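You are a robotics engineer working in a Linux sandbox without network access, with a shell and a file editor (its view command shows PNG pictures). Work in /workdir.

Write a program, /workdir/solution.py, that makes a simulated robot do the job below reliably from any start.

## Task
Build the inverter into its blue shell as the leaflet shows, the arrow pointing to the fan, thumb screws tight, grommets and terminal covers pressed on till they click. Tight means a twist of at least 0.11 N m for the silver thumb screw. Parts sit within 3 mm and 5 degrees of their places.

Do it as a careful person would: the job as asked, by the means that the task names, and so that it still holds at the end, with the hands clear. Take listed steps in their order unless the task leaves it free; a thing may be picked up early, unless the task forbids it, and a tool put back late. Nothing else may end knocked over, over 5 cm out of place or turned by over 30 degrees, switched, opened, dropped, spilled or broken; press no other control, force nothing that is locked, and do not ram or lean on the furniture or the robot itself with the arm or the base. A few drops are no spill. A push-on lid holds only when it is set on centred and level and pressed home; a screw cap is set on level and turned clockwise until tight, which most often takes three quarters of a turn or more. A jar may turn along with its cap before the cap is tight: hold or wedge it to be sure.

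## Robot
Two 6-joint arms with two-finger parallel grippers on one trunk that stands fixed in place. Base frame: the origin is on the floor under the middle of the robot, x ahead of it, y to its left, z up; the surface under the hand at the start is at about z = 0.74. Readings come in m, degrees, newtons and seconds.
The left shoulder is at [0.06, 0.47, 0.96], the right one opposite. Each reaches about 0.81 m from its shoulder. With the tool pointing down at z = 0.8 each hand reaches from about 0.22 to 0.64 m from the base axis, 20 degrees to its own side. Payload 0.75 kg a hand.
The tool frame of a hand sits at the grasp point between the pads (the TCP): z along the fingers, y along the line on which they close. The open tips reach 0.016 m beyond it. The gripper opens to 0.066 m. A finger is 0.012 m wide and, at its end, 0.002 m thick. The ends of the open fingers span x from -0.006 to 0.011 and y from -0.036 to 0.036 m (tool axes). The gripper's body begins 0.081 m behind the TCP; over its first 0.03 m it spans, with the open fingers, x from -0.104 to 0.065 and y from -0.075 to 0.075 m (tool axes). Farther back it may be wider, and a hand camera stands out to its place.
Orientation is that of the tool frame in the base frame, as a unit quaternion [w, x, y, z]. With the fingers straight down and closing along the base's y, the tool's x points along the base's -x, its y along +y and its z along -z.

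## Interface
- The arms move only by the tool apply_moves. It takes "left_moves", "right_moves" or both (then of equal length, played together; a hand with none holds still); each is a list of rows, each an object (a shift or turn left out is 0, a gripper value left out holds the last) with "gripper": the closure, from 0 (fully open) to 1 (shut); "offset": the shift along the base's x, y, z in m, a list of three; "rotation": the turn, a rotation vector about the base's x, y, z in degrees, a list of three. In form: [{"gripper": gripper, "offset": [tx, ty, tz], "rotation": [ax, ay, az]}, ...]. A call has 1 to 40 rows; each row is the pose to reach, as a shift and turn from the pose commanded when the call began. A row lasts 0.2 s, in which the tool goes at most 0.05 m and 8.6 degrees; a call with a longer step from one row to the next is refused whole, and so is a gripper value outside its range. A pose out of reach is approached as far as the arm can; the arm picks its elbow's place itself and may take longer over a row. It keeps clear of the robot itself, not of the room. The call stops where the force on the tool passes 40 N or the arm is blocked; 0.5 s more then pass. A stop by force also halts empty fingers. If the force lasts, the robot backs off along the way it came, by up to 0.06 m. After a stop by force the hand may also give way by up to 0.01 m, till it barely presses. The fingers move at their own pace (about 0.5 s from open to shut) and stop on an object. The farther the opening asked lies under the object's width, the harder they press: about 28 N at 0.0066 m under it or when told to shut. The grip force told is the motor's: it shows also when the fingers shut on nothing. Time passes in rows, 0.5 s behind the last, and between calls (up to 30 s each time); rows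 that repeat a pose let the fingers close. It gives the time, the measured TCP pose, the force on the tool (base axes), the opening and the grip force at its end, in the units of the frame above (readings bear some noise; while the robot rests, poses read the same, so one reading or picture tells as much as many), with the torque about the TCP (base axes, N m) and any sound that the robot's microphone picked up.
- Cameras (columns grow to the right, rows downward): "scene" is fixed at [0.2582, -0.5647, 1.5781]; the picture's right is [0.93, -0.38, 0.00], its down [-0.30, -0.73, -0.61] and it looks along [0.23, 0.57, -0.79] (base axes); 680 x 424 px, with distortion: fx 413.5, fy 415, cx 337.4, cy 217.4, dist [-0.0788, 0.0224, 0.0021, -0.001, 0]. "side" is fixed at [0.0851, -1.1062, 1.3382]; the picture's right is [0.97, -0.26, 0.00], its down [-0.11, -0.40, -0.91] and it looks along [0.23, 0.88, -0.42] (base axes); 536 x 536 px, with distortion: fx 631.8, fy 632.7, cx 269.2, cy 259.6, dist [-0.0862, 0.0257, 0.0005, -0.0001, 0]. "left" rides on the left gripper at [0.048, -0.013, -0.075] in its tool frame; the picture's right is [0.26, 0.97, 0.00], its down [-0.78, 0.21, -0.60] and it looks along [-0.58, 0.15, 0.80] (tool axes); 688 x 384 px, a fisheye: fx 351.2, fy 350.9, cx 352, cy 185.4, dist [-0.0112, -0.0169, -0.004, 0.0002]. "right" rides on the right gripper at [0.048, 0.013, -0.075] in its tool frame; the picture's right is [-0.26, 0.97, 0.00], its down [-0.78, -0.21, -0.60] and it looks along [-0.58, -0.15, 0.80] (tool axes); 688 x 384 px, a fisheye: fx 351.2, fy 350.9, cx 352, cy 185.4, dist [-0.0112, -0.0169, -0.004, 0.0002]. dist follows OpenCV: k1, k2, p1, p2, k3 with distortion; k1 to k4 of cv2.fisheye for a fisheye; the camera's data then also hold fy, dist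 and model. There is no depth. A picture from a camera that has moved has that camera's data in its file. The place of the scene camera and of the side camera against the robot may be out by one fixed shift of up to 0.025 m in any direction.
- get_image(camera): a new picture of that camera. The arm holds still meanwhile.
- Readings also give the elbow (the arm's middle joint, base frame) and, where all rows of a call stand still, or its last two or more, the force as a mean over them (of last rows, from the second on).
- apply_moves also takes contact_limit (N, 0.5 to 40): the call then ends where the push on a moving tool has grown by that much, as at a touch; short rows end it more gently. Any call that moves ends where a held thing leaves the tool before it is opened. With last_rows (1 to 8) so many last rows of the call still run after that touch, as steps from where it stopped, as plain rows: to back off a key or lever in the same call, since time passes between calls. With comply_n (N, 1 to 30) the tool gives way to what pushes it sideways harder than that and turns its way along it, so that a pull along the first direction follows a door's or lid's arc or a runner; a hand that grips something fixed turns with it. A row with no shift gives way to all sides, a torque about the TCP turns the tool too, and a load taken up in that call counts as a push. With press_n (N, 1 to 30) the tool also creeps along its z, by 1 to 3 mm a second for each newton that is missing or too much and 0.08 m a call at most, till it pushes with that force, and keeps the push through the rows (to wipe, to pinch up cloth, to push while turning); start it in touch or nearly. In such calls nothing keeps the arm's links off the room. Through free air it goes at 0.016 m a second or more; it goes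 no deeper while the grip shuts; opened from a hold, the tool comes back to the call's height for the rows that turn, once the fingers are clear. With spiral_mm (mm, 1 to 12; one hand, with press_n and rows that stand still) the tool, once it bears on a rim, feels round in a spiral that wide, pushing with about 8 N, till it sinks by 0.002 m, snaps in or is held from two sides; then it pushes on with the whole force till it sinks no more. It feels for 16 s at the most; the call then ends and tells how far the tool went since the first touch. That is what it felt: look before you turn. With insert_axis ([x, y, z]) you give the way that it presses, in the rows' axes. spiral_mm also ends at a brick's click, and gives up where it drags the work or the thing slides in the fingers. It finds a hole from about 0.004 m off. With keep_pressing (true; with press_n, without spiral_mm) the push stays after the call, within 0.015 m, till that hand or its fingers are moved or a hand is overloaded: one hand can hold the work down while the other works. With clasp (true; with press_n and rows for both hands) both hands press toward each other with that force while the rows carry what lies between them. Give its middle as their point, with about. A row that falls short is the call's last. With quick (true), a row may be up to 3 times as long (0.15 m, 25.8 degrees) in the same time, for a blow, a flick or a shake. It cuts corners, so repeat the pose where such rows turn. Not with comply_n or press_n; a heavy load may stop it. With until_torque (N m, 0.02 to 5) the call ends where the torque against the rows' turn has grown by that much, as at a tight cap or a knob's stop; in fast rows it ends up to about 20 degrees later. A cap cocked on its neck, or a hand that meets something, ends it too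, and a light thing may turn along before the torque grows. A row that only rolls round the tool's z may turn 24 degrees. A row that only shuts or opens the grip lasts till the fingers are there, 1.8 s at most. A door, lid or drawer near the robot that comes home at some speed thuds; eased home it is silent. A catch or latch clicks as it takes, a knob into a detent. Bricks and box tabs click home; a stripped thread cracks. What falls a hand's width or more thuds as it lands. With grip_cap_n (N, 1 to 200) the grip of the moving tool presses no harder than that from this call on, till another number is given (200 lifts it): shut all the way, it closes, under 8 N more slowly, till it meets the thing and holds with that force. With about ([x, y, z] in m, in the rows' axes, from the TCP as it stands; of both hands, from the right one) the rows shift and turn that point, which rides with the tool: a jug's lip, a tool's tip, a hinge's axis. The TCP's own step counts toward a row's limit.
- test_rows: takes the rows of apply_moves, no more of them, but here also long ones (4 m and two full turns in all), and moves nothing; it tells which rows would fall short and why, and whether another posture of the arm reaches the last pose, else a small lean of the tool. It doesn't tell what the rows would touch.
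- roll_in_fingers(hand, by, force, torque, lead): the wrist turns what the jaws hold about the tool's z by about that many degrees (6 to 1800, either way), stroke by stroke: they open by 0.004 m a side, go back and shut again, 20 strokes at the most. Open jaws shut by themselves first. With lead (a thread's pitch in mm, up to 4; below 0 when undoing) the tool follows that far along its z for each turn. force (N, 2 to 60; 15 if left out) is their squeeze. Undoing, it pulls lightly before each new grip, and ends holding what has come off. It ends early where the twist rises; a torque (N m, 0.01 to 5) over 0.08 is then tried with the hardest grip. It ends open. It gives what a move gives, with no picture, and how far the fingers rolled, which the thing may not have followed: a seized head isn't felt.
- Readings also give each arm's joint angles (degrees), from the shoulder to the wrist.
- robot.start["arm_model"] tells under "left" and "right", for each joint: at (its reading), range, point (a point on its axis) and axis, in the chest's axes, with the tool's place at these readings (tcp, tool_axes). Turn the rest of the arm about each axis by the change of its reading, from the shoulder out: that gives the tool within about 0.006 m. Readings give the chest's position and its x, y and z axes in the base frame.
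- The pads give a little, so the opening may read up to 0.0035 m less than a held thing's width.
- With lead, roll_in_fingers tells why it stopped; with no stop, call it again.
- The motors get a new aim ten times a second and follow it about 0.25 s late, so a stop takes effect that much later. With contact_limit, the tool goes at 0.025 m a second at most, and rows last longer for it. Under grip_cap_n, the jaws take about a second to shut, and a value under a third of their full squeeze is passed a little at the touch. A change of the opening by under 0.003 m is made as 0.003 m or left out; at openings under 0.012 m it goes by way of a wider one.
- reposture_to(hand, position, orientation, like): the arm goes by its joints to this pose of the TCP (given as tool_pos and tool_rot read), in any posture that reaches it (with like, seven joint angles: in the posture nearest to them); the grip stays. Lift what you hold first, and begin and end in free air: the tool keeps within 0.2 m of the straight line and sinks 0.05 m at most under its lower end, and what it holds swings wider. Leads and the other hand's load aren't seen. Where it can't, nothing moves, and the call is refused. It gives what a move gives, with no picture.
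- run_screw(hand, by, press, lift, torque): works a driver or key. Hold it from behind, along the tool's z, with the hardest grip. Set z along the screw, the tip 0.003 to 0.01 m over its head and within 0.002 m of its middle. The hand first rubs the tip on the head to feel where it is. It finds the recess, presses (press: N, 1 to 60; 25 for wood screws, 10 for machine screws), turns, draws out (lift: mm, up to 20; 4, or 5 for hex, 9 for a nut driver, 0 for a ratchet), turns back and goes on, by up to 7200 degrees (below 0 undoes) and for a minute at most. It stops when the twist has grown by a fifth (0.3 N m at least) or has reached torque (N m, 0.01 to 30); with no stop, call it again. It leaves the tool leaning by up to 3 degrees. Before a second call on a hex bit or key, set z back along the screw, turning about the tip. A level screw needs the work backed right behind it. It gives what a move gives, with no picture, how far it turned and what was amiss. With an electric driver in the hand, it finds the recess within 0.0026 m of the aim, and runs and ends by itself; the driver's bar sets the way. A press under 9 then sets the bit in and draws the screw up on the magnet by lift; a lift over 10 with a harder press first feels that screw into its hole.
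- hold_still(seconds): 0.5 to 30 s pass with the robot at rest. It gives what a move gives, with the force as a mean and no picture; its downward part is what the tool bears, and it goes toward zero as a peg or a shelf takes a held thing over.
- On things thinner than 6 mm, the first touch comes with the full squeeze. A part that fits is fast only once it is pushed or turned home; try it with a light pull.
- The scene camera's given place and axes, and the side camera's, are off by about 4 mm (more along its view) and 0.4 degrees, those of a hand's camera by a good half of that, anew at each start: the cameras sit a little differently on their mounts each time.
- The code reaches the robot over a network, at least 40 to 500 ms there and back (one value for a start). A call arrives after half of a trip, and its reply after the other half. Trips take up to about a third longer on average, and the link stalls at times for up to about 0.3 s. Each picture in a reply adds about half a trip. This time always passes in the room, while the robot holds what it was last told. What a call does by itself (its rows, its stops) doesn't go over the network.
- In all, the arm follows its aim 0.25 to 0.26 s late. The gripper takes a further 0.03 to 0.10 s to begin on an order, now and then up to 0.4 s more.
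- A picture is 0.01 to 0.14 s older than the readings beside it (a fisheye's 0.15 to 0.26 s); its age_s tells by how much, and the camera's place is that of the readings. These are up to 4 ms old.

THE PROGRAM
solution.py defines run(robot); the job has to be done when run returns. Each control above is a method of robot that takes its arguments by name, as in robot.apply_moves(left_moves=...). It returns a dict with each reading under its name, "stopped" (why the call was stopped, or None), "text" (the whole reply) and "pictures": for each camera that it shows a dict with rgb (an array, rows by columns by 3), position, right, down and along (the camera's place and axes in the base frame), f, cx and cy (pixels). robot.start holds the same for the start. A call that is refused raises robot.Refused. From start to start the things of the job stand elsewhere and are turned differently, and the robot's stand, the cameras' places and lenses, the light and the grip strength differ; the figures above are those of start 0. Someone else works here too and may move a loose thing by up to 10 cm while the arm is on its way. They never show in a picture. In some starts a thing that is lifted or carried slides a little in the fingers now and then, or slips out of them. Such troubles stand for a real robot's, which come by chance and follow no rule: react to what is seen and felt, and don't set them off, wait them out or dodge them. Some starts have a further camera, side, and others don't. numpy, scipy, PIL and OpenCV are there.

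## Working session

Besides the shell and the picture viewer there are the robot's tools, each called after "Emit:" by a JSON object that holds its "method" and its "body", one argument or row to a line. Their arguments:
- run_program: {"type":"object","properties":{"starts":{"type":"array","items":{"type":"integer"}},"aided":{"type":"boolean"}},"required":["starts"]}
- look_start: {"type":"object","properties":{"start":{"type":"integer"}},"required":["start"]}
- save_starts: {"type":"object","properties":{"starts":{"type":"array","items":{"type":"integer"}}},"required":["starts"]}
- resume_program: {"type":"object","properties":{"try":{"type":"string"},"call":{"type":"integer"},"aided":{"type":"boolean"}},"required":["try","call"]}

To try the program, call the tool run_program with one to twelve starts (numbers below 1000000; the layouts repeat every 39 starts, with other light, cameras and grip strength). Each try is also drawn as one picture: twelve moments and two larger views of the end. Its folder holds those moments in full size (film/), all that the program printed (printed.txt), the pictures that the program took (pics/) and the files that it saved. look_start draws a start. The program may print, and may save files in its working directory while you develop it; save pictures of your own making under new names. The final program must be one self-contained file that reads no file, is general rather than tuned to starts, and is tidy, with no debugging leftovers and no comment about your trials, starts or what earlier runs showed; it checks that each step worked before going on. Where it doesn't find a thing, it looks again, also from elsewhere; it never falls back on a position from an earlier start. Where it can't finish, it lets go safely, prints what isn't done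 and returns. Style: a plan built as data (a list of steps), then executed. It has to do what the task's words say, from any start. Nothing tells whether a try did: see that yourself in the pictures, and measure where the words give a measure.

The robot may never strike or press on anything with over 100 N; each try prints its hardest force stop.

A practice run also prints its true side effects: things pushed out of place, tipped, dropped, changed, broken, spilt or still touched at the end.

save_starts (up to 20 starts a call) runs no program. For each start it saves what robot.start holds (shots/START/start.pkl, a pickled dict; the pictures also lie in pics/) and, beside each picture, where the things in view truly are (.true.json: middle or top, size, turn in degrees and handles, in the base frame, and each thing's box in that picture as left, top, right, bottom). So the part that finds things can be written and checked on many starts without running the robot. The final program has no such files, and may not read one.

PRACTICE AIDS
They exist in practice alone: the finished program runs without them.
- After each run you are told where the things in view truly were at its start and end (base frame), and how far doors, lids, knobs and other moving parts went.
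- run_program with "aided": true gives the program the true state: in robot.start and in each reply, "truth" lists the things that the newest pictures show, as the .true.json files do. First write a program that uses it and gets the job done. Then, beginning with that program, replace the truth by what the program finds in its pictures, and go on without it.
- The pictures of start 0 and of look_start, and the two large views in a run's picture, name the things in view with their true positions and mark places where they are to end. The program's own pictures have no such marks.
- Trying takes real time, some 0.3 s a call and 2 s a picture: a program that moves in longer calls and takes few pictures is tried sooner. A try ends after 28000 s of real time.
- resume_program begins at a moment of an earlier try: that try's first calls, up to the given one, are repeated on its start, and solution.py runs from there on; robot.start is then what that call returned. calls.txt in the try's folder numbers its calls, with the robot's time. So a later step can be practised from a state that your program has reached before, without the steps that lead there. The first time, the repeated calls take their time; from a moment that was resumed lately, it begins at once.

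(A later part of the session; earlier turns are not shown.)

Emit:
{"method": "run_program", "body": {
  "starts": [9,3],
  "aided": true
}}

```text
start 9: the program ran to its end; ended at 1411 s after 693 calls; force stops 1, the hardest at 40 N; side effects: none; picture: runs/029_start9/film.png
truly, at the start (base frame, m): blue lower shell middle [0.41, -0.03, 0.769], turned -90.0 degrees; pale green insulating liner middle [0.425, 0.245, 0.758], turned -90.0 degrees; tested circuit board middle [0.295, 0.281, 0.764], turned 3.0 degrees; pink thermal pad middle [0.51, 0.245, 0.758], turned -90.0 degrees; blue finned upper shell middle [0.302, -0.332, 0.761], turned -84.0 degrees; black fan end middle [0.47, -0.248, 0.771], turned -180.0 degrees; black outlet end middle [0.47, -0.32, 0.77], turned 0.0 degrees; black rubber grommet middle [0.535, -0.065, 0.749], turned 121.0 degrees; silver thumb screw middle [0.367, -0.18, 0.747], turned 47.0 degrees; black rubber grommet middle [0.311, 0.13, 0.749], turned 40.0 degrees; silver thumb screw middle [0.23, -0.097, 0.747], turned 158.0 degrees; black rubber grommet middle [0.21, 0.047, 0.749], turned 29.0 degrees; silver thumb screw middle [0.386, -0.227, 0.747], turned -3.0 degrees; black rubber grommet middle [0.305, -0.095, 0.749], turned 112.0 degrees; silver thumb screw middle [0.448, -0.4, 0.747], turned -94.0 degrees; black terminal cover middle [0.665, -0.213, 0.749], turned -140.0 degrees
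truly, at the end (base frame, m): blue lower shell middle [0.41, 0.083, 0.769], turned 20.0 degrees; pale green insulating liner middle [0.419, 0.253, 0.758], turned -94.0 degrees; tested circuit board middle [0.295, 0.281, 0.764], turned 3.0 degrees; pink thermal pad middle [0.51, 0.245, 0.758], turned -90.0 degrees; blue finned upper shell middle [0.302, -0.332, 0.761], turned -84.0 degrees; black fan end middle [0.47, -0.248, 0.771], turned -180.0 degrees; black outlet end middle [0.47, -0.32, 0.77], turned 0.0 degrees; black rubber grommet middle [0.535, -0.065, 0.749], turned 120.0 degrees; silver thumb screw middle [0.605, -0.39, 0.747], turned 178.0 degrees; black rubber grommet middle [0.355, 0.003, 0.757], turned -69.0 degrees; silver thumb screw middle [0.23, -0.097, 0.747], turned 158.0 degrees; black rubber grommet middle [0.215, 0.072, 0.747], turned 93.0 degrees; silver thumb screw middle [0.386, -0.227, 0.747], turned -3.0 degrees; black rubber grommet middle [0.454, 0.165, 0.749], turned -82.0 degrees; silver thumb screw middle [0.448, -0.4, 0.747], turned -94.0 degrees; black terminal cover middle [0.665, -0.213, 0.749], turned -140.0 degrees
Trying again to press the grommets into the flanges: the thumb screw is not where it was.
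Trying again to press the grommets into the flanges: the grommet is not fast.
Trying again to press the grommets into the flanges: the grommet is not fast.
Trying again to press the grommets into the flanges: the right hand was stopped in row 2 (right hand): the force on the tool passed its limit at 40 N (the readings are from after the stop); the commanded pose is now the measured one.
Trying again to press the grommets into the flanges: the grommet is not fast.
Trying again to press the grommets into the flanges: the grommet is not fast.
Trying again to press the grommets into the flanges: the grommet is not fast.
Trying again to press the grommets into the flanges: the grommet does not go in.
Trying again to press the grommets into the flanges: the grommet is nowhere to be seen.
Giving up: the grommet is nowhere to be seen.
Not done: press the grommets into the flanges
Not done: lay the liner in the lower shell
Not done: set the circuit board on the liner
Not done: lay the thermal pad on the heat sink
Not done: slide the fan end in at the arrow's head
Not done: slide the outlet end in
Not done: put the upper shell on
Not done: screw the thumb screws tight
Not done: press the red cover on
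Not done: press the black cover on

start 3: the program ran to its end; ended at 1391 s after 865 calls; force stops 8, the hardest at 40 N; side effects: none; picture: runs/029_start3/film.png
truly, at the start (base frame, m): blue lower shell middle [0.501, 0.026, 0.769], turned 30.0 degrees; pale green insulating liner middle [0.475, 0.295, 0.758], turned -90.0 degrees; tested circuit board middle [0.325, 0.265, 0.764], turned -176.0 degrees; pink thermal pad middle [0.559, 0.298, 0.758], turned -78.0 degrees; blue finned upper shell middle [0.356, -0.426, 0.761], turned 63.0 degrees; black fan end middle [0.52, -0.199, 0.771], turned 180.0 degrees; black outlet end middle [0.52, -0.27, 0.77], turned 0.0 degrees; black rubber grommet middle [0.323, -0.156, 0.749], turned -159.0 degrees; silver thumb screw middle [0.588, 0.191, 0.747], turned -175.0 degrees; black rubber grommet middle [0.6, 0.237, 0.749], turned -117.0 degrees; silver thumb screw middle [0.328, -0.22, 0.747], turned 125.0 degrees; black rubber grommet middle [0.397, -0.202, 0.749], turned -3.0 degrees; silver thumb screw middle [0.604, -0.15, 0.747], turned 39.0 degrees; black rubber grommet middle [0.516, 0.181, 0.749], turned -179.0 degrees; silver thumb screw middle [0.364, -0.127, 0.747], turned 143.0 degrees; black terminal cover middle [0.67, -0.285, 0.749], turned 90.0 degrees
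truly, at the end (base frame, m): blue lower shell middle [0.498, 0.015, 0.769], turned 28.0 degrees; pale green insulating liner middle [0.475, 0.295, 0.758], turned -90.0 degrees; tested circuit board middle [0.325, 0.265, 0.764], turned -176.0 degrees; pink thermal pad middle [0.559, 0.298, 0.758], turned -78.0 degrees; blue finned upper shell middle [0.356, -0.426, 0.761], turned 63.0 degrees; black fan end middle [0.52, -0.199, 0.771], turned 180.0 degrees; black outlet end middle [0.52, -0.27, 0.77], turned 0.0 degrees; black rubber grommet middle [0.464, -0.072, 0.749], turned -144.0 degrees; silver thumb screw middle [0.588, 0.191, 0.747], turned -175.0 degrees; black rubber grommet middle [0.6, 0.237, 0.749], turned -117.0 degrees; silver thumb screw middle [0.328, -0.22, 0.747], turned 125.0 degrees; black rubber grommet middle [0.397, -0.196, 0.749], turned -15.0 degrees; silver thumb screw middle [0.604, -0.15, 0.747], turned 39.0 degrees; black rubber grommet middle [0.407, 0.037, 0.755], turned -149.0 degrees; silver thumb screw middle [0.364, -0.127, 0.747], turned 143.0 degrees; black terminal cover middle [0.67, -0.285, 0.749], turned 90.0 degrees
Trying again to press the grommets into the flanges: the grommet is not fast.
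Trying again to press the grommets into the flanges: the grommet does not sit right.
Trying again to press the grommets into the flanges: the right hand was stopped in row 5 (right hand): the force on the tool passed its limit at 40 N (the readings are from after the stop); the commanded pose is now the measured one.
Trying again to press the grommets into the flanges: the right hand was stopped in row 4 (right hand): the force on the tool passed its limit at 40 N (the readings are from after the stop); the commanded pose is now the measured one.
Trying again to press the grommets into the flanges: the right hand was stopped in row 4 (right hand): the force on the tool passed its limit at 40 N (the readings are from after the stop); the commanded pose is now the measured one.
Trying again to press the grommets into the flanges: the right hand was stopped in row 4 (right hand): the force on the tool passed its limit at 40 N (the readings are from after the stop); the commanded pose is now the measured one.
Trying again to press the grommets into the flanges: the right hand was stopped in row 4 (right hand): the force on the tool passed its limit at 40 N (the readings are from after the stop); the commanded pose is now the measured one.
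Trying again to press the grommets into the flanges: the right hand was stopped in row 5 (right hand): the force on the tool passed its limit at 40 N (the readings are from after the stop); the commanded pose is now the measured one.
Trying again to press the grommets into the flanges: the right hand was stopped in row 3 (right hand): the force on the tool passed its limit at 40 N (the readings are from after the stop); the commanded pose is now the measured one.
Giving up: the right hand was stopped in row 3 (right hand): the force on the tool passed its limit at 40 N (the readings are from after the stop); the commanded pose is now the measured one.
Not done: press the grommets into the flanges
Not done: lay the liner in the lower shell
Not done: set the circuit board on the liner
Not done: lay the thermal pad on the heat sink
Not done: slide the fan end in at the arrow's head
Not done: slide the outlet end in
Not done: put the upper shell on
Not done: screw the thumb screws tight
Not done: press the red cover on
Not done: press the black cover on
```

```bash
cd /workdir; cut -c1-230 runs/029_start9/log.txt | awk '/surveyed/{f=1} f||/->|search|match/' | head -230
```

```text
  search lower shell 0.69/31617@0.408,-0.023 0.35/14347@0.305,-0.318
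  match lower shell 0.69
  search upper shell 0.77/26071@0.290,-0.323
  match upper shell 0.77
  search liner 0.78/12714@0.421,0.250
  match liner 0.78
  search circuit board 0.28/6707@0.303,0.281
  match circuit board 0.28
  search fan end 0.79/4563@0.471,-0.254 0.25/1136@0.471,-0.328
  match fan end 0.79
  search outlet end 0.48/1857@0.471,-0.331 -0.33/-284@0.680,-0.171
  match outlet end 0.48
  search rack 0.79/9111@0.472,-0.288
  match rack 0.79
  search stand 0.57/8169@0.465,0.244
  match stand 0.57
  search strip 0.85/6716@0.260,-0.031
  match strip 0.85
  search thermal pad 0.90/2812@0.517,0.242 0.14/60@0.456,-0.174
  match thermal pad 0.94
  -> pad[516. 242. 757.] y90 t2 true[510. 245. 758.] y-90.0 t0
  search red cover 0.61/342@0.473,-0.188
  match red cover 0.84
  -> red[ 474. -189.  749.] y0 t0 true[ 665. -213.  749.] y-140.0 t0
  search black cover 0.64/365@0.665,-0.214 0.05/39@0.305,-0.097 -0.01/-9@0.313,0.127 -0.05/-42@0.541,-0.066 -0.05/-34@0.212,0.049
  match black cover 0.76
  -> blk[ 668. -216.  749.] y-0 t0 true[ 665. -213.  749.] y-140.0 t0
  search grommet 0.71/426@0.307,-0.096 0.68/390@0.537,-0.067 0.71/338@0.315,0.129 0.68/318@0.213,0.047 0.32/97@0.252,-0.103 0.27/81@0.266,0.051 0.21/66@0.274,0.077
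  match grommet 0.77
  -> gro0[308. -97. 749.] y0 t0 true[305. -95. 749.] y112.0 t0
  match grommet 0.71
  -> gro1[539. -67. 748.] y-0 t0 true[535. -65. 749.] y121.0 t0
  match grommet 0.79
  -> gro2[316. 128. 749.] y0 t0 true[311. 130. 749.] y40.0 t0
  -> gro3 lost true[221.  73. 749.] y47.0 t0
  match grommet 0.31
  -> gro3 lost true[221.  73. 749.] y47.0 t0
  match grommet 0.32
  match grommet 0.32
  -> gro3 lost true[221.  73. 749.] y47.0 t0
  match grommet 0.33
  -> gro3 lost true[221.  73. 749.] y47.0 t0
  search thumb screw 0.78/386@0.451,-0.395 0.75/172@0.240,-0.100 0.47/165@0.385,-0.229 0.35/114@0.365,-0.184 0.10/11@0.189,0.045
  match thumb screw 0.89
  match thumb screw 0.88
  -> scr0[ 452. -403.  747.] y173 t90 true[ 448. -400.  747.] y-94.0 t90
  match thumb screw 0.9
  -> scr1[234. -98. 747.] y67 t90 true[230. -97. 747.] y158.0 t90
  match thumb screw 0.64
  match thumb screw 0.51
  -> scr2[ 390. -229.  747.] y-92 t91 true[ 386. -227.  747.] y-3.0 t90
  match thumb screw 0.74
  -> scr3[ 372. -182.  747.] y-38 t90 true[ 367. -180.  747.] y47.0 t90
== t=186 c=81 cpu=26 surveyed low[415. -33. 770.] y-90 t0 up[ 305. -335.  761.] y96 t0 liner[430. 242. 758.] y90 t0 board[301. 279. 765.] y-87 t0 fan[ 474. -251.  770.] y180 t3 out[ 474. -323.  770.] y-0 t3 rack[ 474. -296.  748.]
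== t=186 c=81 cpu=27 seek gro3
 o39 r low:0.81/1.2 strip:0.99/1.9 board:0.54/2.3 liner:0.86/1.8 stand:0.64/1.8 scr1:0.56/2.1 gro2:0.98/1.9 | 
  search grommet 0.80/211@0.226,0.071 0.32/85@0.270,0.018
== t=191 c=83 cpu=27 inspect grommet [226.1   71.32 748.6 ]
 o40 r low:0.90/0.7 strip:0.65/0.6 liner:0.91/0.6 scr1:0.74/0.7 gro2:0.96/0.6 | 
  match grommet 0.9
  fit [0.97] []
  -> gro3[226.  71. 748.] y0 t0 true[221.  73. 749.] y47.0 t0
CHECKPOINT 85 194.8
== t=195 c=85 cpu=27 plan
== t=195 c=85 cpu=31 take scr3[ 372. -183.  747.] y-38 t90 right tilt 90 w 14.8 q [ 41.4   32.87 103.43   3.91  45.09 -10.25]
 o41 r low:0.77/1.1 strip:0.96/0.9 rack:0.54/1.3 fan:0.65/1.4 scr2:0.65/1.0 gro0:0.64/0.9 gro1:0.67/1.5 | scr3:0.25(138) out:0.32(101) scr1:0.20(40)
   TROUBLE ('the thumb screw is not where it was',) @ sight < close_in < pick < shift_part < set_aside < stand_case
 o42 l low:0.61/1.2 strip:0.97/1.1 liner:0.94/1.3 stand:0.44/1.3 gro0:0.98/1.2 | 
== t=213 c=90 cpu=32 seek scr3
 o43 r low:0.62/0.9 strip:0.96/1.0 up:0.88/1.3 rack:0.54/1.2 out:0.54/1.3 red:1.00/1.0 scr1:0.62/1.1 scr2:0.53/1.2 | 
  search thumb screw 0.62/125@0.367,-0.188
== t=222 c=93 cpu=32 inspect thumb screw [ 371.4  -182.95  747.4 ]
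 o44 r low:0.56/0.6 strip:0.96/0.4 up:0.72/0.6 rack:0.86/0.8 fan:0.75/0.7 red:0.95/0.7 scr1:0.56/0.3 scr2:0.76/0.6 | out:0.38(105) scr0:0.10(30)
 o45 r low:0.46/0.9 strip:1.00/1.0 up:0.92/1.1 rack:0.72/1.1 fan:0.64/1.2 scr2:0.45/1.0 | 
  -> scr3 lost true[230. -97. 747.] y158.0 t90
 o46 r low:0.59/0.6 strip:1.00/0.6 up:0.96/0.6 fan:0.53/0.8 out:0.51/0.9 red:0.62/0.8 scr2:0.54/0.7 gro0:1.00/0.5 | rack:0.38(71)
  search thumb screw 0.45/157@0.367,-0.187
== t=235 c=99 cpu=34 inspect thumb screw [ 371.4 -182.1  747.4]
 o47 r strip:1.00/0.6 up:0.94/0.6 rack:0.41/1.2 fan:0.45/1.1 scr2:0.79/0.7 gro1:0.82/1.0 | low:0.38(229)
  match thumb screw 0.67
  fit [0.44] []
  -> scr3[ 371. -182.  747.] y-46 t90 true[ 367. -180.  747.] y47.0 t90
CHECKPOINT 101 238.8
== t=239 c=101 cpu=35 plan
== t=239 c=101 cpu=37 take scr3[ 371. -182.  747.] y-46 t90 right tilt 90 w 14.8 q [ 41.77  33.35 102.65   3.65  45.95  -2.49]
 o48 r scr3:0.41/0.8 low:0.68/0.8 strip:0.90/0.7 rack:0.77/1.2 fan:0.65/1.2 out:0.55/1.4 scr2:0.71/0.9 gro0:0.84/0.6 gro1:0.84/0.9 | 
 o49 r scr3:0.43/0.2 low:0.85/0.3 strip:0.85/0.3 rack:0.84/0.3 fan:0.57/0.2 scr2:0.54/0.2 gro1:0.89/0.2 | out:0.33(85)
  settle n=0 left=0.67 [ 0.67  0.23  0.11  0.03 -0.06  0.35]
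  shut 13.4 [ 0.7   0.4   0.41  0.03 -0.15  0.33] scr3[ 371. -182.  747.] y135 t90 true[ 367. -180.  747.] y47.0 t90
 o50 r scr3:0.35/0.3 low:0.63/0.4 strip:1.00/0.3 rack:0.59/0.3 fan:0.70/0.4 out:0.42/0.4 scr2:0.66/0.3 gro0:0.89/0.3 gro1:0.81/0.4 | 
  inhand 13.4 [ 0.09  0.27 -0.86 -0.23 -0.24  0.07]
== t=261 c=110 cpu=38 bring scr3 to bench [ 610.  -400.   747.4] q [  6.54  55.39  57.88   3.64  68.53 -83.08]
 o51 r  | scr3:0.21(78) out:0.31(16)
 o52 r rack:1.00/2.0 blk:0.96/3.0 | scr3:0.27(78) out:0.28(18)
  settle n=1 left=0.22 [-0.65 -0.61  2.36 -0.32 -0.02  0.07]
  entered 0.0 [-0.71 -0.71 -0.08 -0.33 -0.35  0.23] F [ 9.6  1.6 -1.4] gap 13.4
 o53 r scr3:0.32/0.1 rack:0.92/0.2 blk:0.96/0.1 | out:0.22(18)
  sunk True [-0.57 -0.86  0.09 -0.22  0.06  0.06] F [-3.2  0.  -0.7] gap 13.4
 o54 r scr3:0.43/3.2 rack:0.73/0.4 blk:0.92/0.4 scr0:0.45/0.3 | 
  result scr3 True [ 1.74  0.01 -2.49  0.03  0.16 -0.  ] true[ 605. -390.  747.] y178.0 t90 case true[410. -30. 769.] y-90.0 t0
CHECKPOINT 122 281.5
== t=282 c=122 cpu=43 take gro0[309. -97. 749.] y0 t0 right tilt 0 w 15 q [ 54.74  35.73  96.49   3.88  49.19 115.05]
 o55 r gro0:0.98/0.5 low:0.92/0.5 strip:0.86/0.6 up:0.80/0.6 rack:0.96/0.8 fan:0.50/0.8 scr1:0.71/0.6 scr2:0.35/0.6 | out:0.28(53)
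 o56 r gro0:0.99/0.3 low:0.95/0.1 strip:0.83/0.3 up:0.73/0.5 rack:0.97/0.3 scr1:0.61/0.3 | out:0.19(37) scr2:0.29(145)
  settle n=1 left=0.66 [ 0.12 -0.34  0.46 -0.33 -0.05  0.3 ]
  shut 12.5 [ 0.18 -0.03  0.57 -0.31 -0.06  0.31] gro0[309. -97. 749.] y30 t0 true[305. -95. 749.] y112.0 t0
 o57 r gro0:0.93/0.7 low:0.98/0.2 strip:0.86/0.3 up:0.66/0.1 rack:0.94/0.2 scr1:0.59/0.3 scr2:0.34/0.2 gro1:0.96/0.2 | out:0.38(29)
  inhand 12.5 [-0.16 -0.39 -1.2  -0.53 -0.39  0.01]
== t=307 c=132 cpu=44 bring gro0 to seat [ 475.34 -103.02  752.99] q [40.04 55.68 55.88  4.14 70.91 40.19]
 o58 r gro0:0.91/0.3 low:0.53/0.6 rack:0.56/1.2 fan:0.65/1.1 out:0.94/1.2 red:0.78/0.9 | scr2:0.28(100)
 o59 r gro0:0.81/0.0 low:0.54/0.6 rack:0.45/0.4 fan:0.48/0.4 out:0.70/0.4 red:0.95/0.5 scr2:0.57/0.5 | 
  settle n=1 left=0.52 [ 0.71 -1.04  2.79  0.01  0.32 -0.  ]
 o60 r gro0:0.76/0.0 low:0.53/0.2 rack:0.44/0.1 fan:0.51/0.1 out:0.84/0.1 red:0.90/0.1 | 
  settle n=0 left=0.25 [ 0.75 -0.86  2.75  0.02  0.31  0.04]
  entered 0.0084 [ 0.38 -0.59  6.92  0.24  0.43  0.05] F [ 5.3  4.6 -0.6] gap 13.4
  push 8 (3) [ 0.44 -0.5   6.32 -0.2  -0.07  0.12] F [-2.8 -2.2  3.3] gap 13.4
  push 14 (8) [ 0.34 -0.49  5.92 -0.21 -0.07  0.23] F [8.2 7.6 7.6] gap 13.4
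  push 19 (13) [ 0.44 -0.47  5.22 -0.22 -0.09  0.24] F [ 8.3  7.  12.5] gap 13.4
  push 23 (15) [ 0.29 -0.17  3.92 -0.32 -0.22  0.15] F [ 4.9  3.2 14.7] gap 13.4
  push 27 (19) [ 0.24 -0.28  2.92 -0.41 -0.31  0.17] F [11.3 10.8 18.6] gap 13.4
  push 31 (22) [ 0.12 -0.05  2.7  -0.31 -0.32  0.16] F [ 4.6  3.4 22.4] gap 13.4
  push 35 (23) [-0.09  0.57  0.51 -0.31 -0.23  0.07] F [11.7 10.  22.5] gap 13.4
  push 17.5 (11) [ 0.11  0.55  0.31 -0.28 -0.21  0.07] F [-4.8 -3.7 10.8] gap 13.4
  push 0 (-1) [ 0.41  0.35  0.8  -0.27 -0.21  0.07] F [-9.3 -7.3 -1.2] gap 13.4
 o61 r gro0:0.71/0.7 low:0.58/0.8 rack:0.53/0.7 fan:0.55/0.7 out:0.75/0.7 red:0.94/0.7 | scr2:0.31(78)
  result gro0 True [ 0.14  0.13  0.71 -0.09 -0.03  0.06] true[471. -99. 751.] y168.0 t4 case true[410. -30. 769.] y-90.0 t0
   TROUBLE ('the grommet is not fast',) @ check < finish < press_grommet < carry_out < run < <module> < _run_code < _run_module_as_main
 o62 l low:0.60/0.8 strip:0.99/0.7 liner:0.94/1.5 stand:0.45/1.5 gro0:0.79/0.8 | 
CHECKPOINT 156 350.7
== t=351 c=156 cpu=47 plan
CHECKPOINT 156 350.7
== t=351 c=156 cpu=50 take gro2[316. 128. 749.] y-0 t0 left tilt 0 w 15 q [ 53.01  33.67 100.74   0.01  48.09 -36.79]
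 o63 l gro2:0.98/2.7 low:0.80/2.7 strip:0.91/2.6 liner:0.72/2.7 stand:0.83/2.6 | 
 o64 l gro2:0.98/0.5 low:0.86/0.4 liner:0.92/0.7 stand:0.92/0.7 | 
  settle n=0 left=0.68 [-0.68  0.29 -0.12 -0.16  0.07  0.33]
  shut 12.5 [-0.68  0.19 -0.02 -0.16  0.07  0.33] gro2[316. 128. 749.] y0 t0 true[311. 130. 749.] y40.0 t0
 o65 l gro2:0.87/0.6 low:0.85/0.4 strip:0.81/0.1 liner:0.72/0.6 stand:0.81/0.7 | 
  inhand 12.5 [ 0.1   0.33 -0.46 -0.22  0.39 -0.02]
== t=374 c=165 cpu=51 bring gro2 to seat [354.07  37.46 753.18] q [55.13 48.24 71.5  -0.05 62.79 55.15]
 o66 l gro2:0.93/0.5 low:0.71/1.4 board:0.43/1.9 liner:0.49/2.1 red:0.99/1.3 | stand:0.38(16)
 o67 l gro2:0.86/0.1 low:0.76/0.4 board:0.61/0.6 liner:0.72/0.7 stand:0.86/0.7 red:1.00/0.6 | 
  settle n=5 left=0.84 [-1.32 -0.55  2.73  0.6   0.38 -0.78]
 o68 l gro2:0.86/0.0 low:0.74/0.2 board:0.72/0.2 liner:0.80/0.2 stand:0.83/0.3 red:0.82/0.4 | 
  settle n=0 left=0.75 [-1.26 -0.64  2.72  0.49  0.2  -0.76]
  entered 0.0084 [-0.77 -0.62  7.58  0.61  0.09 -0.65] F [-0.4 -0.3 -1. ] gap 13.4
  push 8 (3) [-0.47 -0.53  6.29 -0.06  0.23  0.03] F [  6.8 -11.1   3.3] gap 13.4
  push 14 (9) [-0.51 -0.46  5.7  -0.15  0.34  0.14] F [  6.3 -10.1   9. ] gap 13.4
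  push 19 (13) [-0.13 -0.69  5.01 -0.27  0.45  0.03] F [  9.  -13.6  13.2] gap 13.4
  push 23 (17) [-0.02 -0.78  5.   -0.29  0.45 -0.08] F [  7.2 -11.7  16.6] gap 13.4
  push 27 (17) [ 0.08 -0.78  5.   -0.29  0.46 -0.08] F [ 2.2 -3.3 16.8] gap 13.4
  push 31 (18) [ 0.24 -0.57  4.58 -0.43  0.24 -0.3 ] F [ 6.7 -8.4 17.9] gap 13.4
  push 35 (26) [ 0.13 -0.49  4.08 -0.52  0.25 -0.31] F [  7.4 -12.1  26.1] gap 13.4
  push 17.5 (11) [-0.23 -0.24  3.96 -0.4   0.14 -0.08] F [ 1.8 -2.2 11.3] gap 13.4
  push 0 (-1) [ 0.54  0.14  5.03  0.06  0.01 -0.2 ] F [-7.3  8.6 -1.4] gap 13.4
 o69 l gro2:1.00/4.6 low:0.70/2.6 board:0.37/2.9 stand:0.69/2.1 red:0.49/3.0 | liner:0.15(62)
  result gro2 True [ 0.91  0.05  5.35 -1.74 -0.31 -0.42] true[348.  44. 754.] y130.0 t1 case true[409. -27. 769.] y-91.0 t0
   TROUBLE ('the grommet is not fast',) @ check < finish < press_grommet < carry_out < run < <module> < _run_code < _run_module_as_main
 o70 r low:0.64/3.0 strip:0.65/3.8 gro0:0.76/3.3 gro2:1.00/3.2 | up:0.37(115) rack:0.22(41) fan:0.10(82) scr1:0.21(129) gro1:0.19(106)
CHECKPOINT 193 424.2
== t=424 c=193 cpu=54 plan
CHECKPOINT 193 424.2
== t=424 c=193 cpu=57 take gro3[226.  71. 748.] y-0 t0 right tilt 0 w 15 q [  72.18   57.46   52.8     3.56   71.53 -107.59]
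 o71 r gro3:0.99/1.4 strip:1.00/1.0 board:0.52/1.9 scr1:0.44/0.8 | 
 o72 r gro3:0.99/0.2 strip:1.00/0.1 board:0.75/0.3 | 
  settle n=1 left=0.78 [-0.03 -0.78  0.37 -0.31  0.34 -0.28]
  shut 12.8 [-0.51 -0.28  0.71 -0.2   0.55 -0.3 ] gro3[226.  71. 749.] y-90 t0 true[221.  73. 749.] y47.0 t0
 o73 r gro3:0.82/0.5 strip:1.00/0.2 board:0.57/0.5 scr1:0.35/0.3 | 
  inhand 12.8 [-0.06 -0.03 -0.51  1.03 -0.05 -0.  ]
== t=451 c=203 cpu=57 bring gro3 to seat [ 475.54 -103.07  752.99] q [40.33 54.54 58.08  3.2  68.43 40.72]
 o74 r gro3:0.82/0.4 low:0.56/2.3 rack:0.87/5.8 red:0.44/4.2 gro0:0.62/3.2 | fan:0.20(255) out:0.11(65) scr2:0.12(82)
   !! 462.5 heard: snap
 o75 r gro3:0.93/0.1 low:0.50/0.4 rack:0.89/0.7 out:0.45/0.7 red:0.53/0.5 | fan:0.11(167) gro0:0.07(46)
  settle n=10 left=4.12 [ 3.63 -3.9   5.98 -2.32 -0.99  0.84]
 o76 r gro3:0.96/2.6 low:0.51/0.3 rack:0.91/0.6 out:0.67/0.6 red:0.56/0.4 | fan:0.00(123) gro0:0.19(64)
  settle n=10 left=2.97 [ 3.03 -2.91  5.78 -1.87 -1.14  0.94]
  entered 0.0084 [ 2.89 -2.45 14.08 -1.73 -1.13  0.93] F [-2.4 -2.4 18.8] gap 12.8
  push 8 (19) [ 2.97 -2.53 13.88 -0.53 -0.59 -0.01] F [11.2  9.7 18.8] gap 12.8
  push 14 (25) [ 2.85 -2.44 13.89 -0.56 -0.49 -0.02] F [11.6 10.6 24.8] gap 12.8
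  push 7.0 (16) [ 2.73 -2.12 13.87 -0.44 -0.48 -0.02] F [ 0.6  0.4 16. ] gap 12.8
  push 0 (11) [ 2.43 -1.87 13.97 -0.39 -0.35 -0.13] F [ 1.8  1.7 10.8] gap 12.8
 o77 r low:0.50/0.5 rack:0.84/1.1 out:0.61/1.1 red:0.56/0.8 | gro3:0.04(54) fan:0.00(129) gro0:0.06(51)
  settle n=10 left=3.07 [-0.52 -2.17  2.41  0.71 -0.35 -0.3 ]
 o78 r low:0.49/0.3 rack:0.79/0.6 out:0.64/0.6 red:0.56/0.4 | gro3:0.06(54) fan:0.00(123) gro0:0.16(31)
  settle n=4 left=1.33 [ 0.4  -1.36  2.63  0.76 -0.42 -0.15]
  entered 0.0084 [ 0.34 -1.53 10.95  0.97 -0.41 -0.16] F [ 3.4 -0.4 19.5] gap 12.8
  push 8 (20) [ 0.43 -1.31 11.16 -0.42 -0.12  0.04] F [ 4.  -0.1 19.6] gap 12.8
  push 14 (25) [ 0.33 -1.28 11.02 -0.3  -0.23 -0.08] F [ 9.6  3.3 24.9] gap 12.8
  push 7.0 (17) [ 0.33 -1.16 11.08 -0.17 -0.31 -0.08] F [-1.6 -5.  16.7] gap 12.8
  push 0 (11) [ 0.33 -1.16 11.08 -0.17 -0.31 -0.09] F [-2.8 -4.3 11.3] gap 12.8
 o79 r rack:0.96/1.2 out:0.57/1.2 red:0.49/0.8 | gro3:0.00(40) low:0.37(203) fan:0.06(144)
   !! 551.9 stopped in row 2 (right hand): the force on the tool passed its limit at 40 N (the readings are from after the stop); the commanded pose is now the measured one
   TROUBLE ('the right hand was stopped in row 2 (right hand): the force on the tool passed its limit at 40 N (the readings are from after the stop); the commanded pose is now the measured one',) @ play < nudge < settle < enter < 
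== t=552 c=262 cpu=61 bring gro3 to bench [225.91  71.34 752.52] q [  70.99   58.37   51.55    7.14   72.87 -110.25]
 o80 r strip:0.94/0.9 | gro3:0.07(56)
 o81 r strip:0.97/0.5 | gro3:0.07(56) board:0.19(96)
  settle n=5 left=1.40 [ 0.14 -0.06  2.23 -0.42 -0.54  0.04]
 o82 r strip:0.95/0.9 board:0.62/1.8 | gro3:0.09(56)
  settle n=0 left=0.73 [-0.64 -0.07  2.1  -0.5  -0.9   0.11]
  entered 0.013 [ 2.56 -1.27  4.21 -0.73 -1.91  0.18] F [-2.1 -3.3 -2.6] gap 12.8
 o83 r strip:0.88/0.3 board:0.28/0.3 | gro3:0.07(56)
  sunk True [ 1.37 -0.52 -0.85 -0.15  0.07 -0.24] F [-3.4 -8.2 -1.1] gap 12.8
 o84 r strip:1.00/0.2 board:0.38/0.8 | gro3:0.21(97) scr1:0.05(19)
 o85 l low:0.64/4.5 scr1:0.35/5.7 | gro3:0.29(99) strip:0.16(165) gro2:0.01(92)
  result gro3 False [0. 0. 0. 0. 0. 0.] true[215.  72. 747.] y93.0 t90 case true[405. -28. 769.] y-92.0 t0
 o86 l strip:0.98/1.6 liner:0.93/1.7 | low:0.55(666) gro0:0.02(89) gro2:0.00(16)
== t=600 c=286 cpu=62 seek gro3
 o87 l strip:1.00/0.7 board:0.57/0.8 liner:0.96/0.8 | low:0.17(406)
  search grommet 0.75/148@0.216,0.070
== t=604 c=288 cpu=63 inspect grommet [219.78  70.45 746.79]
 o88 l strip:0.66/1.0 board:0.53/1.3 scr1:0.60/1.1 | low:0.32(63) gro2:0.05(58)
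  match grommet 0.75
  fit [0.85] []
  -> gro3[220.  70. 748.] y-87 t92 true[215.  72. 747.] y93.0 t90
CHECKPOINT 290 607.0
== t=607 c=290 cpu=63 plan
CHECKPOINT 290 607.0
== t=607 c=290 cpu=66 take gro2[354.  38. 754.] y89 t2 left tilt 0 w 15 q [55.5  46.7  73.56 -1.83 61.07 56.01]
 o89 l gro2:0.99/5.6 board:0.40/1.9 liner:0.45/2.1 stand:0.80/2.1 red:0.64/2.4 | low:0.31(547)
 o90 l gro2:0.98/0.3 board:0.53/0.9 liner:0.67/0.8 | low:0.26(463) red:0.32(63)
  settle n=1 left=0.62 [ 0.62  0.46 -0.43  0.13 -0.24 -0.03]
  shut 13.4 [ 0.51  0.56 -0.23  0.14 -0.22 -0.03] gro2[352.  41. 754.] y89 t2 true[346.  45. 754.] y128.0 t1
 o91 l gro2:0.96/0.5 board:0.49/1.1 stand:0.97/1.0 red:0.62/0.5 | low:0.05(668) liner:0.28(81)
  inhand 13.4 [-0.01 -0.43 -0.3   0.17 -0.19  0.  ]
== t=629 c=300 cpu=67 bring gro2 to seat [354.19  37.43 753.16] q [54.88 47.42 73.26  0.44 60.94 54.46]
 o92 l gro2:0.95/0.1 board:0.42/0.2 liner:0.47/0.2 red:0.67/0.3 | low:0.05(633)
 o93 l gro2:0.91/0.1 low:0.47/3.7 board:0.65/0.5 liner:0.72/0.6 stand:0.92/0.5 | 
  settle n=1 left=0.68 [-0.52 -0.68  2.72  0.11 -0.64  2.2 ]
 o94 l gro2:0.93/0.0 low:0.48/1.8 board:0.57/0.2 liner:0.82/0.2 stand:0.93/0.2 | 
  settle n=2 left=0.75 [-0.96 -0.27  2.84 -0.25 -0.47  2.3 ]
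  entered 0.0084 [ 0.43  0.73  5.63  0.18 -0.92  2.2 ] F [-2.3  3.3 -3. ] gap 13.4
```

```bash
cd /workdir && grep -v "^ o" runs/029_start9/log.txt | awk '/t=629/{f=1} f' | cut -c1-170 | grep -v "push \(8\|14\|19\|27\|0\|17.5\) " | head -120
```

```text
== t=629 c=300 cpu=67 bring gro2 to seat [354.19  37.43 753.16] q [54.88 47.42 73.26  0.44 60.94 54.46]
  settle n=1 left=0.68 [-0.52 -0.68  2.72  0.11 -0.64  2.2 ]
  settle n=2 left=0.75 [-0.96 -0.27  2.84 -0.25 -0.47  2.3 ]
  entered 0.0084 [ 0.43  0.73  5.63  0.18 -0.92  2.2 ] F [-2.3  3.3 -3. ] gap 13.4
  push 23 (16) [ 0.11 -0.14  5.08 -0.11  0.3  -0.21] F [  6.2 -10.2  16.3] gap 13.4
  push 31 (22) [ 0.52 -0.47  4.99 -0.31  0.3  -0.33] F [  9.2 -13.3  22.2] gap 13.4
  push 35 (23) [ 0.65 -0.45  4.88 -0.32  0.21 -0.33] F [ 4.6 -6.6 22.6] gap 13.4
  result gro2 True [-0.08  0.39  6.31 -0.27 -0.22  0.14] true[349.  40. 755.] y129.0 t0 case true[407. -33. 769.] y-92.0 t0
   TROUBLE ('the grommet is not fast',) @ check < finish < press_grommet < carry_out < run < <module> < _run_code < _run_module_as_main
CHECKPOINT 326 674.6
== t=675 c=326 cpu=69 plan
== t=675 c=326 cpu=71 take red[ 475. -190.  749.] y0 t0 right tilt 0 w 18.8 q [ 32.64  44.01  80.17   3.95  57.41 122.63]
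  settle n=2 left=0.87 [-0.87 -0.4   0.16  0.23  0.25  0.1 ]
  shut 18.2 [-0.63 -0.52  0.27  0.18  0.16  0.02] red[ 475. -189.  749.] y0 t0 true[ 665. -213.  749.] y-140.0 t0
  inhand 18.2 [-0.08  0.85 -0.52 -1.26 -0.19  0.  ]
== t=703 c=338 cpu=72 bring red to bench [225.  -50.  749.5] q [  68.48   35.99   96.45    2.4    48.29 -110.57]
  settle n=2 left=0.88 [-1.36  0.92  3.55  0.07  0.18  0.37]
  entered 0.0 [ 0.38  0.31  0.32 -0.07 -0.28  0.38] F [-1.7 -4.9 -0.7] gap 18.2
  sunk True [ 0.02  0.76  0.05 -0.57 -0.09  0.24] F [ 0.8  0.8 -0.5] gap 18.2
  result red True [-0.15  0.97 -0.05  0.    0.    0.  ] true[ 665. -213.  749.] y-140.0 t0 case true[407. -33. 769.] y-92.0 t0
CHECKPOINT 352 732.9
== t=733 c=352 cpu=77 take gro2[355.  37. 755.] y87 t0 left tilt 0 w 15 q [  55.77   46.64   73.48   -0.34   61.91 -126.58]
  settle n=0 left=0.50 [ 0.44 -0.26 -0.35 -0.01  0.02  0.1 ]
  shut 13.4 [ 0.34 -0.17 -0.25 -0.01  0.02  0.1 ] gro2[355.  37. 755.] y-93 t1 true[349.  40. 755.] y129.0 t0
  inhand 13.4 [ 0.13 -0.55 -0.21  0.96  0.47  0.01]
== t=764 c=362 cpu=78 bring gro2 to seat [354.8   36.95 753.16] q [  55.12   47.08   73.88    1.27   61.05 -128.2 ]
  settle n=3 left=0.97 [ 1.58  0.41  3.5  -0.32  0.07  0.25]
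  settle n=1 left=0.83 [ 0.25  0.86  1.86 -0.11  0.56  0.12]
  entered 0.0084 [-0.25  0.31  7.07 -0.33  0.79  0.12] F [-1.8  2.5 -2. ] gap 13.4
  push 23 (13) [-0.89  0.45  4.9   0.16 -0.02  0.12] F [ 6.8 -9.8 12.9] gap 13.4
  push 31 (19) [-1.39  0.46  3.5   0.27 -0.03  0.12] F [  7.9 -12.   18.6] gap 13.4
  push 35 (21) [-1.58  0.36  3.09  0.26 -0.02  0.12] F [ 3.4 -5.  21.2] gap 13.4
  result gro2 True [-0.51  0.13  3.01  0.15 -0.04  0.12] true[348.  43. 753.] y130.0 t2 case true[405. -31. 769.] y-93.0 t0
   TROUBLE ('the grommet is not fast',) @ check < finish < press_grommet < carry_out < run < <module> < _run_code < _run_module_as_main
CHECKPOINT 389 810.9
== t=811 c=389 cpu=80 plan
CHECKPOINT 389 810.9
== t=811 c=389 cpu=84 take gro2[353.  40. 753.] y-93 t0 left tilt 0 w 15 q [54.95 47.05 73.14 -0.12 61.68 52.09]
  settle n=3 left=1.28 [ 0.89  0.58  0.9  -0.04 -0.07  0.47]
  shut 13.4 [ 0.59  0.27  1.   -0.05 -0.07  0.47] gro2[354.  40. 753.] y87 t0 true[348.  43. 753.] y130.0 t2
  inhand 13.4 [-0.05 -1.96 -0.63  0.86 -0.19 -0.06]
== t=843 c=402 cpu=85 bring gro2 to seat [353.13  39.34 753.18] q [55.25 46.52 75.01 -0.21 59.65 52.41]
  settle n=4 left=1.01 [-0.07 -0.73  1.29  0.62 -0.21 -0.12]
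  settle n=2 left=0.28 [-0.64 -0.67  2.25  0.4  -0.23  0.23]
  entered 0.0084 [ 0.26 -0.47  6.78  0.62 -0.46  0.24] F [-4.2  4.7 -4.2] gap 13.4
  push 23 (15) [ 1.45 -0.24  3.69  0.03  0.22  0.13] F [  7.2 -10.3  14.9] gap 13.4
  push 31 (18) [ 1.86 -0.31  3.39  0.01  0.24  0.13] F [ 0.4 -1.5 17.7] gap 13.4
  push 35 (21) [ 2.06 -0.31  3.19  0.02  0.23  0.13] F [  6.8 -10.9  21.3] gap 13.4
  result gro2 True [ 0.7  -0.16  3.93 -0.26  0.25  0.11] true[350.  43. 753.] y129.0 t2 case true[406. -31. 769.] y-94.0 t0
   TROUBLE ('the grommet is not fast',) @ check < finish < press_grommet < carry_out < run < <module> < _run_code < _run_module_as_main
CHECKPOINT 431 892.0
== t=892 c=431 cpu=87 plan
CHECKPOINT 431 892.0
== t=892 c=431 cpu=91 take gro2[355.  40. 753.] y86 t0 left tilt 0 w 15 q [  55.36   46.13   75.      0.11   60.5  -128.47]
  settle n=0 left=0.51 [-0.32  0.02 -0.36  0.15 -0.04  0.19]
  shut 13.4 [-0.21 -0.33 -0.16 -0.05  0.07  0.08] gro2[355.  40. 753.] y-94 t1 true[350.  43. 753.] y129.0 t2
  inhand 13.4 [0.04 0.26 0.07 0.08 0.29 0.  ]
== t=923 c=441 cpu=92 bring gro2 to seat [355.06  39.79 753.18] q [54.77 48.17 71.78  0.06 62.45 50.92]
  settle n=2 left=1.16 [-1.22 -0.44  2.15  0.12  0.4  -0.01]
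  settle n=1 left=0.85 [-1.27 -0.69  2.78 -0.1   0.57  0.01]
  entered 0.0084 [-0.85  0.31 10.59  0.17  0.45 -0.01] F [-7.1  8.1 -0.4] gap 13.4
  push 7.0 (3) [ 0.08 -0.29  8.43 -0.3  -0.13  0.14] F [-5.1  3.8  2.7] gap 13.4
  settle n=2 left=0.97 [ 0.08 -0.34  1.34  0.02  0.02  0.03]
  settle n=0 left=0.94 [-0.07 -0.49  1.37  0.02  0.03  0.02]
  entered 0.0084 [ 0.05 -0.36  8.07  0.14  0.05  0.02] F [ 4.5 -7.9  0.3] gap 13.4
  push 7.0 (3) [ 0.05 -0.52  7.96 -0.23  0.07 -0.09] F [-1.  -1.5  2.9] gap 13.4
  settle n=2 left=0.44 [-1.1  -0.65  2.96 -0.1   0.25  0.18]
  settle n=0 left=0.70 [-1.23 -0.72  2.96 -0.1   0.23  0.18]
  entered 0.0084 [-0.36 -0.03  8.33  0.05 -0.01  0.13] F [-2.1  2.9 -0.4] gap 13.4
  push 7.0 (2) [ 0.5  -0.23  8.31 -0.31 -0.23  0.22] F [ 3.9 -3.7  1.8] gap 13.4
  settle n=1 left=0.87 [-1.06 -1.25  3.54 -0.05 -0.01  0.18]
  settle n=0 left=0.90 [-1.15 -1.29  3.58 -0.03 -0.04  0.15]
  entered 0.0084 [-0.74 -0.83  8.16  0.08 -0.15  0.15] F [-3.5  4.  -0.7] gap 13.4
  push 7.0 (2) [ 0.33 -0.74  8.26 -0.29 -0.01  0.16] F [-0.7  0.3  2.4] gap 13.4
   TROUBLE ('the grommet does not go in',) @ press_home < press_grommet < carry_out < run < <module> < _run_code < _run_module_as_main
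== t=1008 c=491 cpu=95 bring gro2 to seat [355.01  39.85 753.19] q [50.51 57.43 54.88 10.85 81.87 43.75]
  settle n=3 left=1.16 [-0.07 -1.11  2.31  0.11 -0.43 -0.29]
  settle n=6 left=0.85 [-0.61 -1.3   3.18 -0.13 -0.41 -0.49]
  entered 0.0084 [ 0.27  0.64  8.34  0.34 -0.83 -0.44] F [-2.8  3.3 -1. ] gap 13.4
  sunk False [-0.62  0.25  9.02 -0.07  0.35  0.08] F [-8.2 10.2  0.5] gap 13.4
  settle n=2 left=0.99 [-0.27 -0.82  2.77  0.41 -0.75  0.06]
  settle n=0 left=0.73 [-0.4  -0.96  2.77  0.42 -0.78  0.02]
  entered 0.0084 [ 0.43  0.97  9.02  0.81 -1.15 -0.03] F [ 4.9 -6.6  0. ] gap 13.4
  sunk False [-0.59  1.78  8.2   0.26  0.16  0.04] F [-3.3  3.8  0.8] gap 13.4
  settle n=5 left=1.05 [-0.04 -0.64  2.    0.21 -0.55 -0.  ]
  settle n=0 left=0.90 [-0.12 -0.77  2.03  0.23 -0.58 -0.  ]
  entered 0.0084 [ 0.65  0.11  8.3   0.55 -0.79 -0.02] F [ 5.3 -6.6  0.6] gap 13.4
  sunk False [-0.74  0.46  8.17  0.1   0.33 -0.23] F [ 8.9 -8.5  5.1] gap 13.4
  settle n=4 left=1.07 [-0.47 -0.48  3.58  0.45 -0.36 -0.36]
  settle n=0 left=0.90 [-0.65 -0.48  3.53  0.43 -0.33 -0.3 ]
  entered 0.0084 [ 0.19  0.63  8.27  0.67 -0.76 -0.25] F [-2.   2.2 -1.4] gap 13.4
  sunk False [-0.51 -0.12  8.24 -0.05  0.22 -0.23] F [ 8.  -9.2  6.1] gap 13.4
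  settle n=3 left=1.24 [-0.65 -0.02  2.37  0.2  -0.03 -0.32]
  settle n=4 left=0.91 [-0.48 -0.29  2.83  0.65  0.41  0.02]
  entered 0.0084 [0.27 0.44 8.39 0.89 0.08 0.09] F [-0.6  1.6 -1.2] gap 13.4
  sunk False [0.11 0.13 8.28 0.01 0.01 0.07] F [-4.7  5.8  1.5] gap 13.4
   TROUBLE ('the grommet does not go in',) @ insert < put_back < clear_away < carry_out < run < <module> < _run_code < _run_module_as_main
  result gro2 False [-0.72 -1.25 24.34 -0.   -0.   -0.14] true[351.  42. 758.] y-65.0 t0 case true[407. 110. 769.] y8.0 t0
== t=1124 c=559 cpu=100 seek gro2
  search grommet 0.42/87@0.247,0.061 0.34/85@0.313,0.064
== t=1127 c=561 cpu=100 inspect grommet [243.55  62.07 746.79]
  match grommet 0.39
  fit [] [0.18]
  -> gro2 lost true[215.  72. 747.] y93.0 t90
== t=1142 c=566 cpu=101 inspect grommet [312.94  64.36 748.6 ]
  -> gro2 lost true[215.  72. 747.] y93.0 t90
  search grommet 0.38/83@0.312,0.132 0.17/77@0.314,0.063
== t=1153 c=572 cpu=102 inspect grommet [311.98 131.68 748.6 ]
  -> gro2 lost true[215.  72. 747.] y93.0 t90
== t=1160 c=576 cpu=103 inspect grommet [314.01  62.98 748.6 ]
  -> gro2 lost true[215.  72. 747.] y93.0 t90
  search grommet 0.37/127@0.309,0.132 0.28/157@0.508,0.166 0.23/106@0.519,0.084 0.11/17@0.434,0.328
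== t=1240 c=617 cpu=108 inspect grommet [309.31 132.23 748.6 ]
  -> gro2 lost true[215.  72. 747.] y93.0 t90
== t=1255 c=622 cpu=109 inspect grommet [512.22 167.59 746.79]
  -> gro2 lost true[215.  72. 747.] y93.0 t90
== t=1263 c=626 cpu=109 inspect grommet [519.15  79.64 746.79]
  -> gro2 lost true[215.  72. 747.] y93.0 t90
   TROUBLE ('the grommet is nowhere to be seen',) @ seek < carry_out < run < <module> < _run_code < _run_module_as_main
== t=1283 c=633 cpu=110 seek gro2
```

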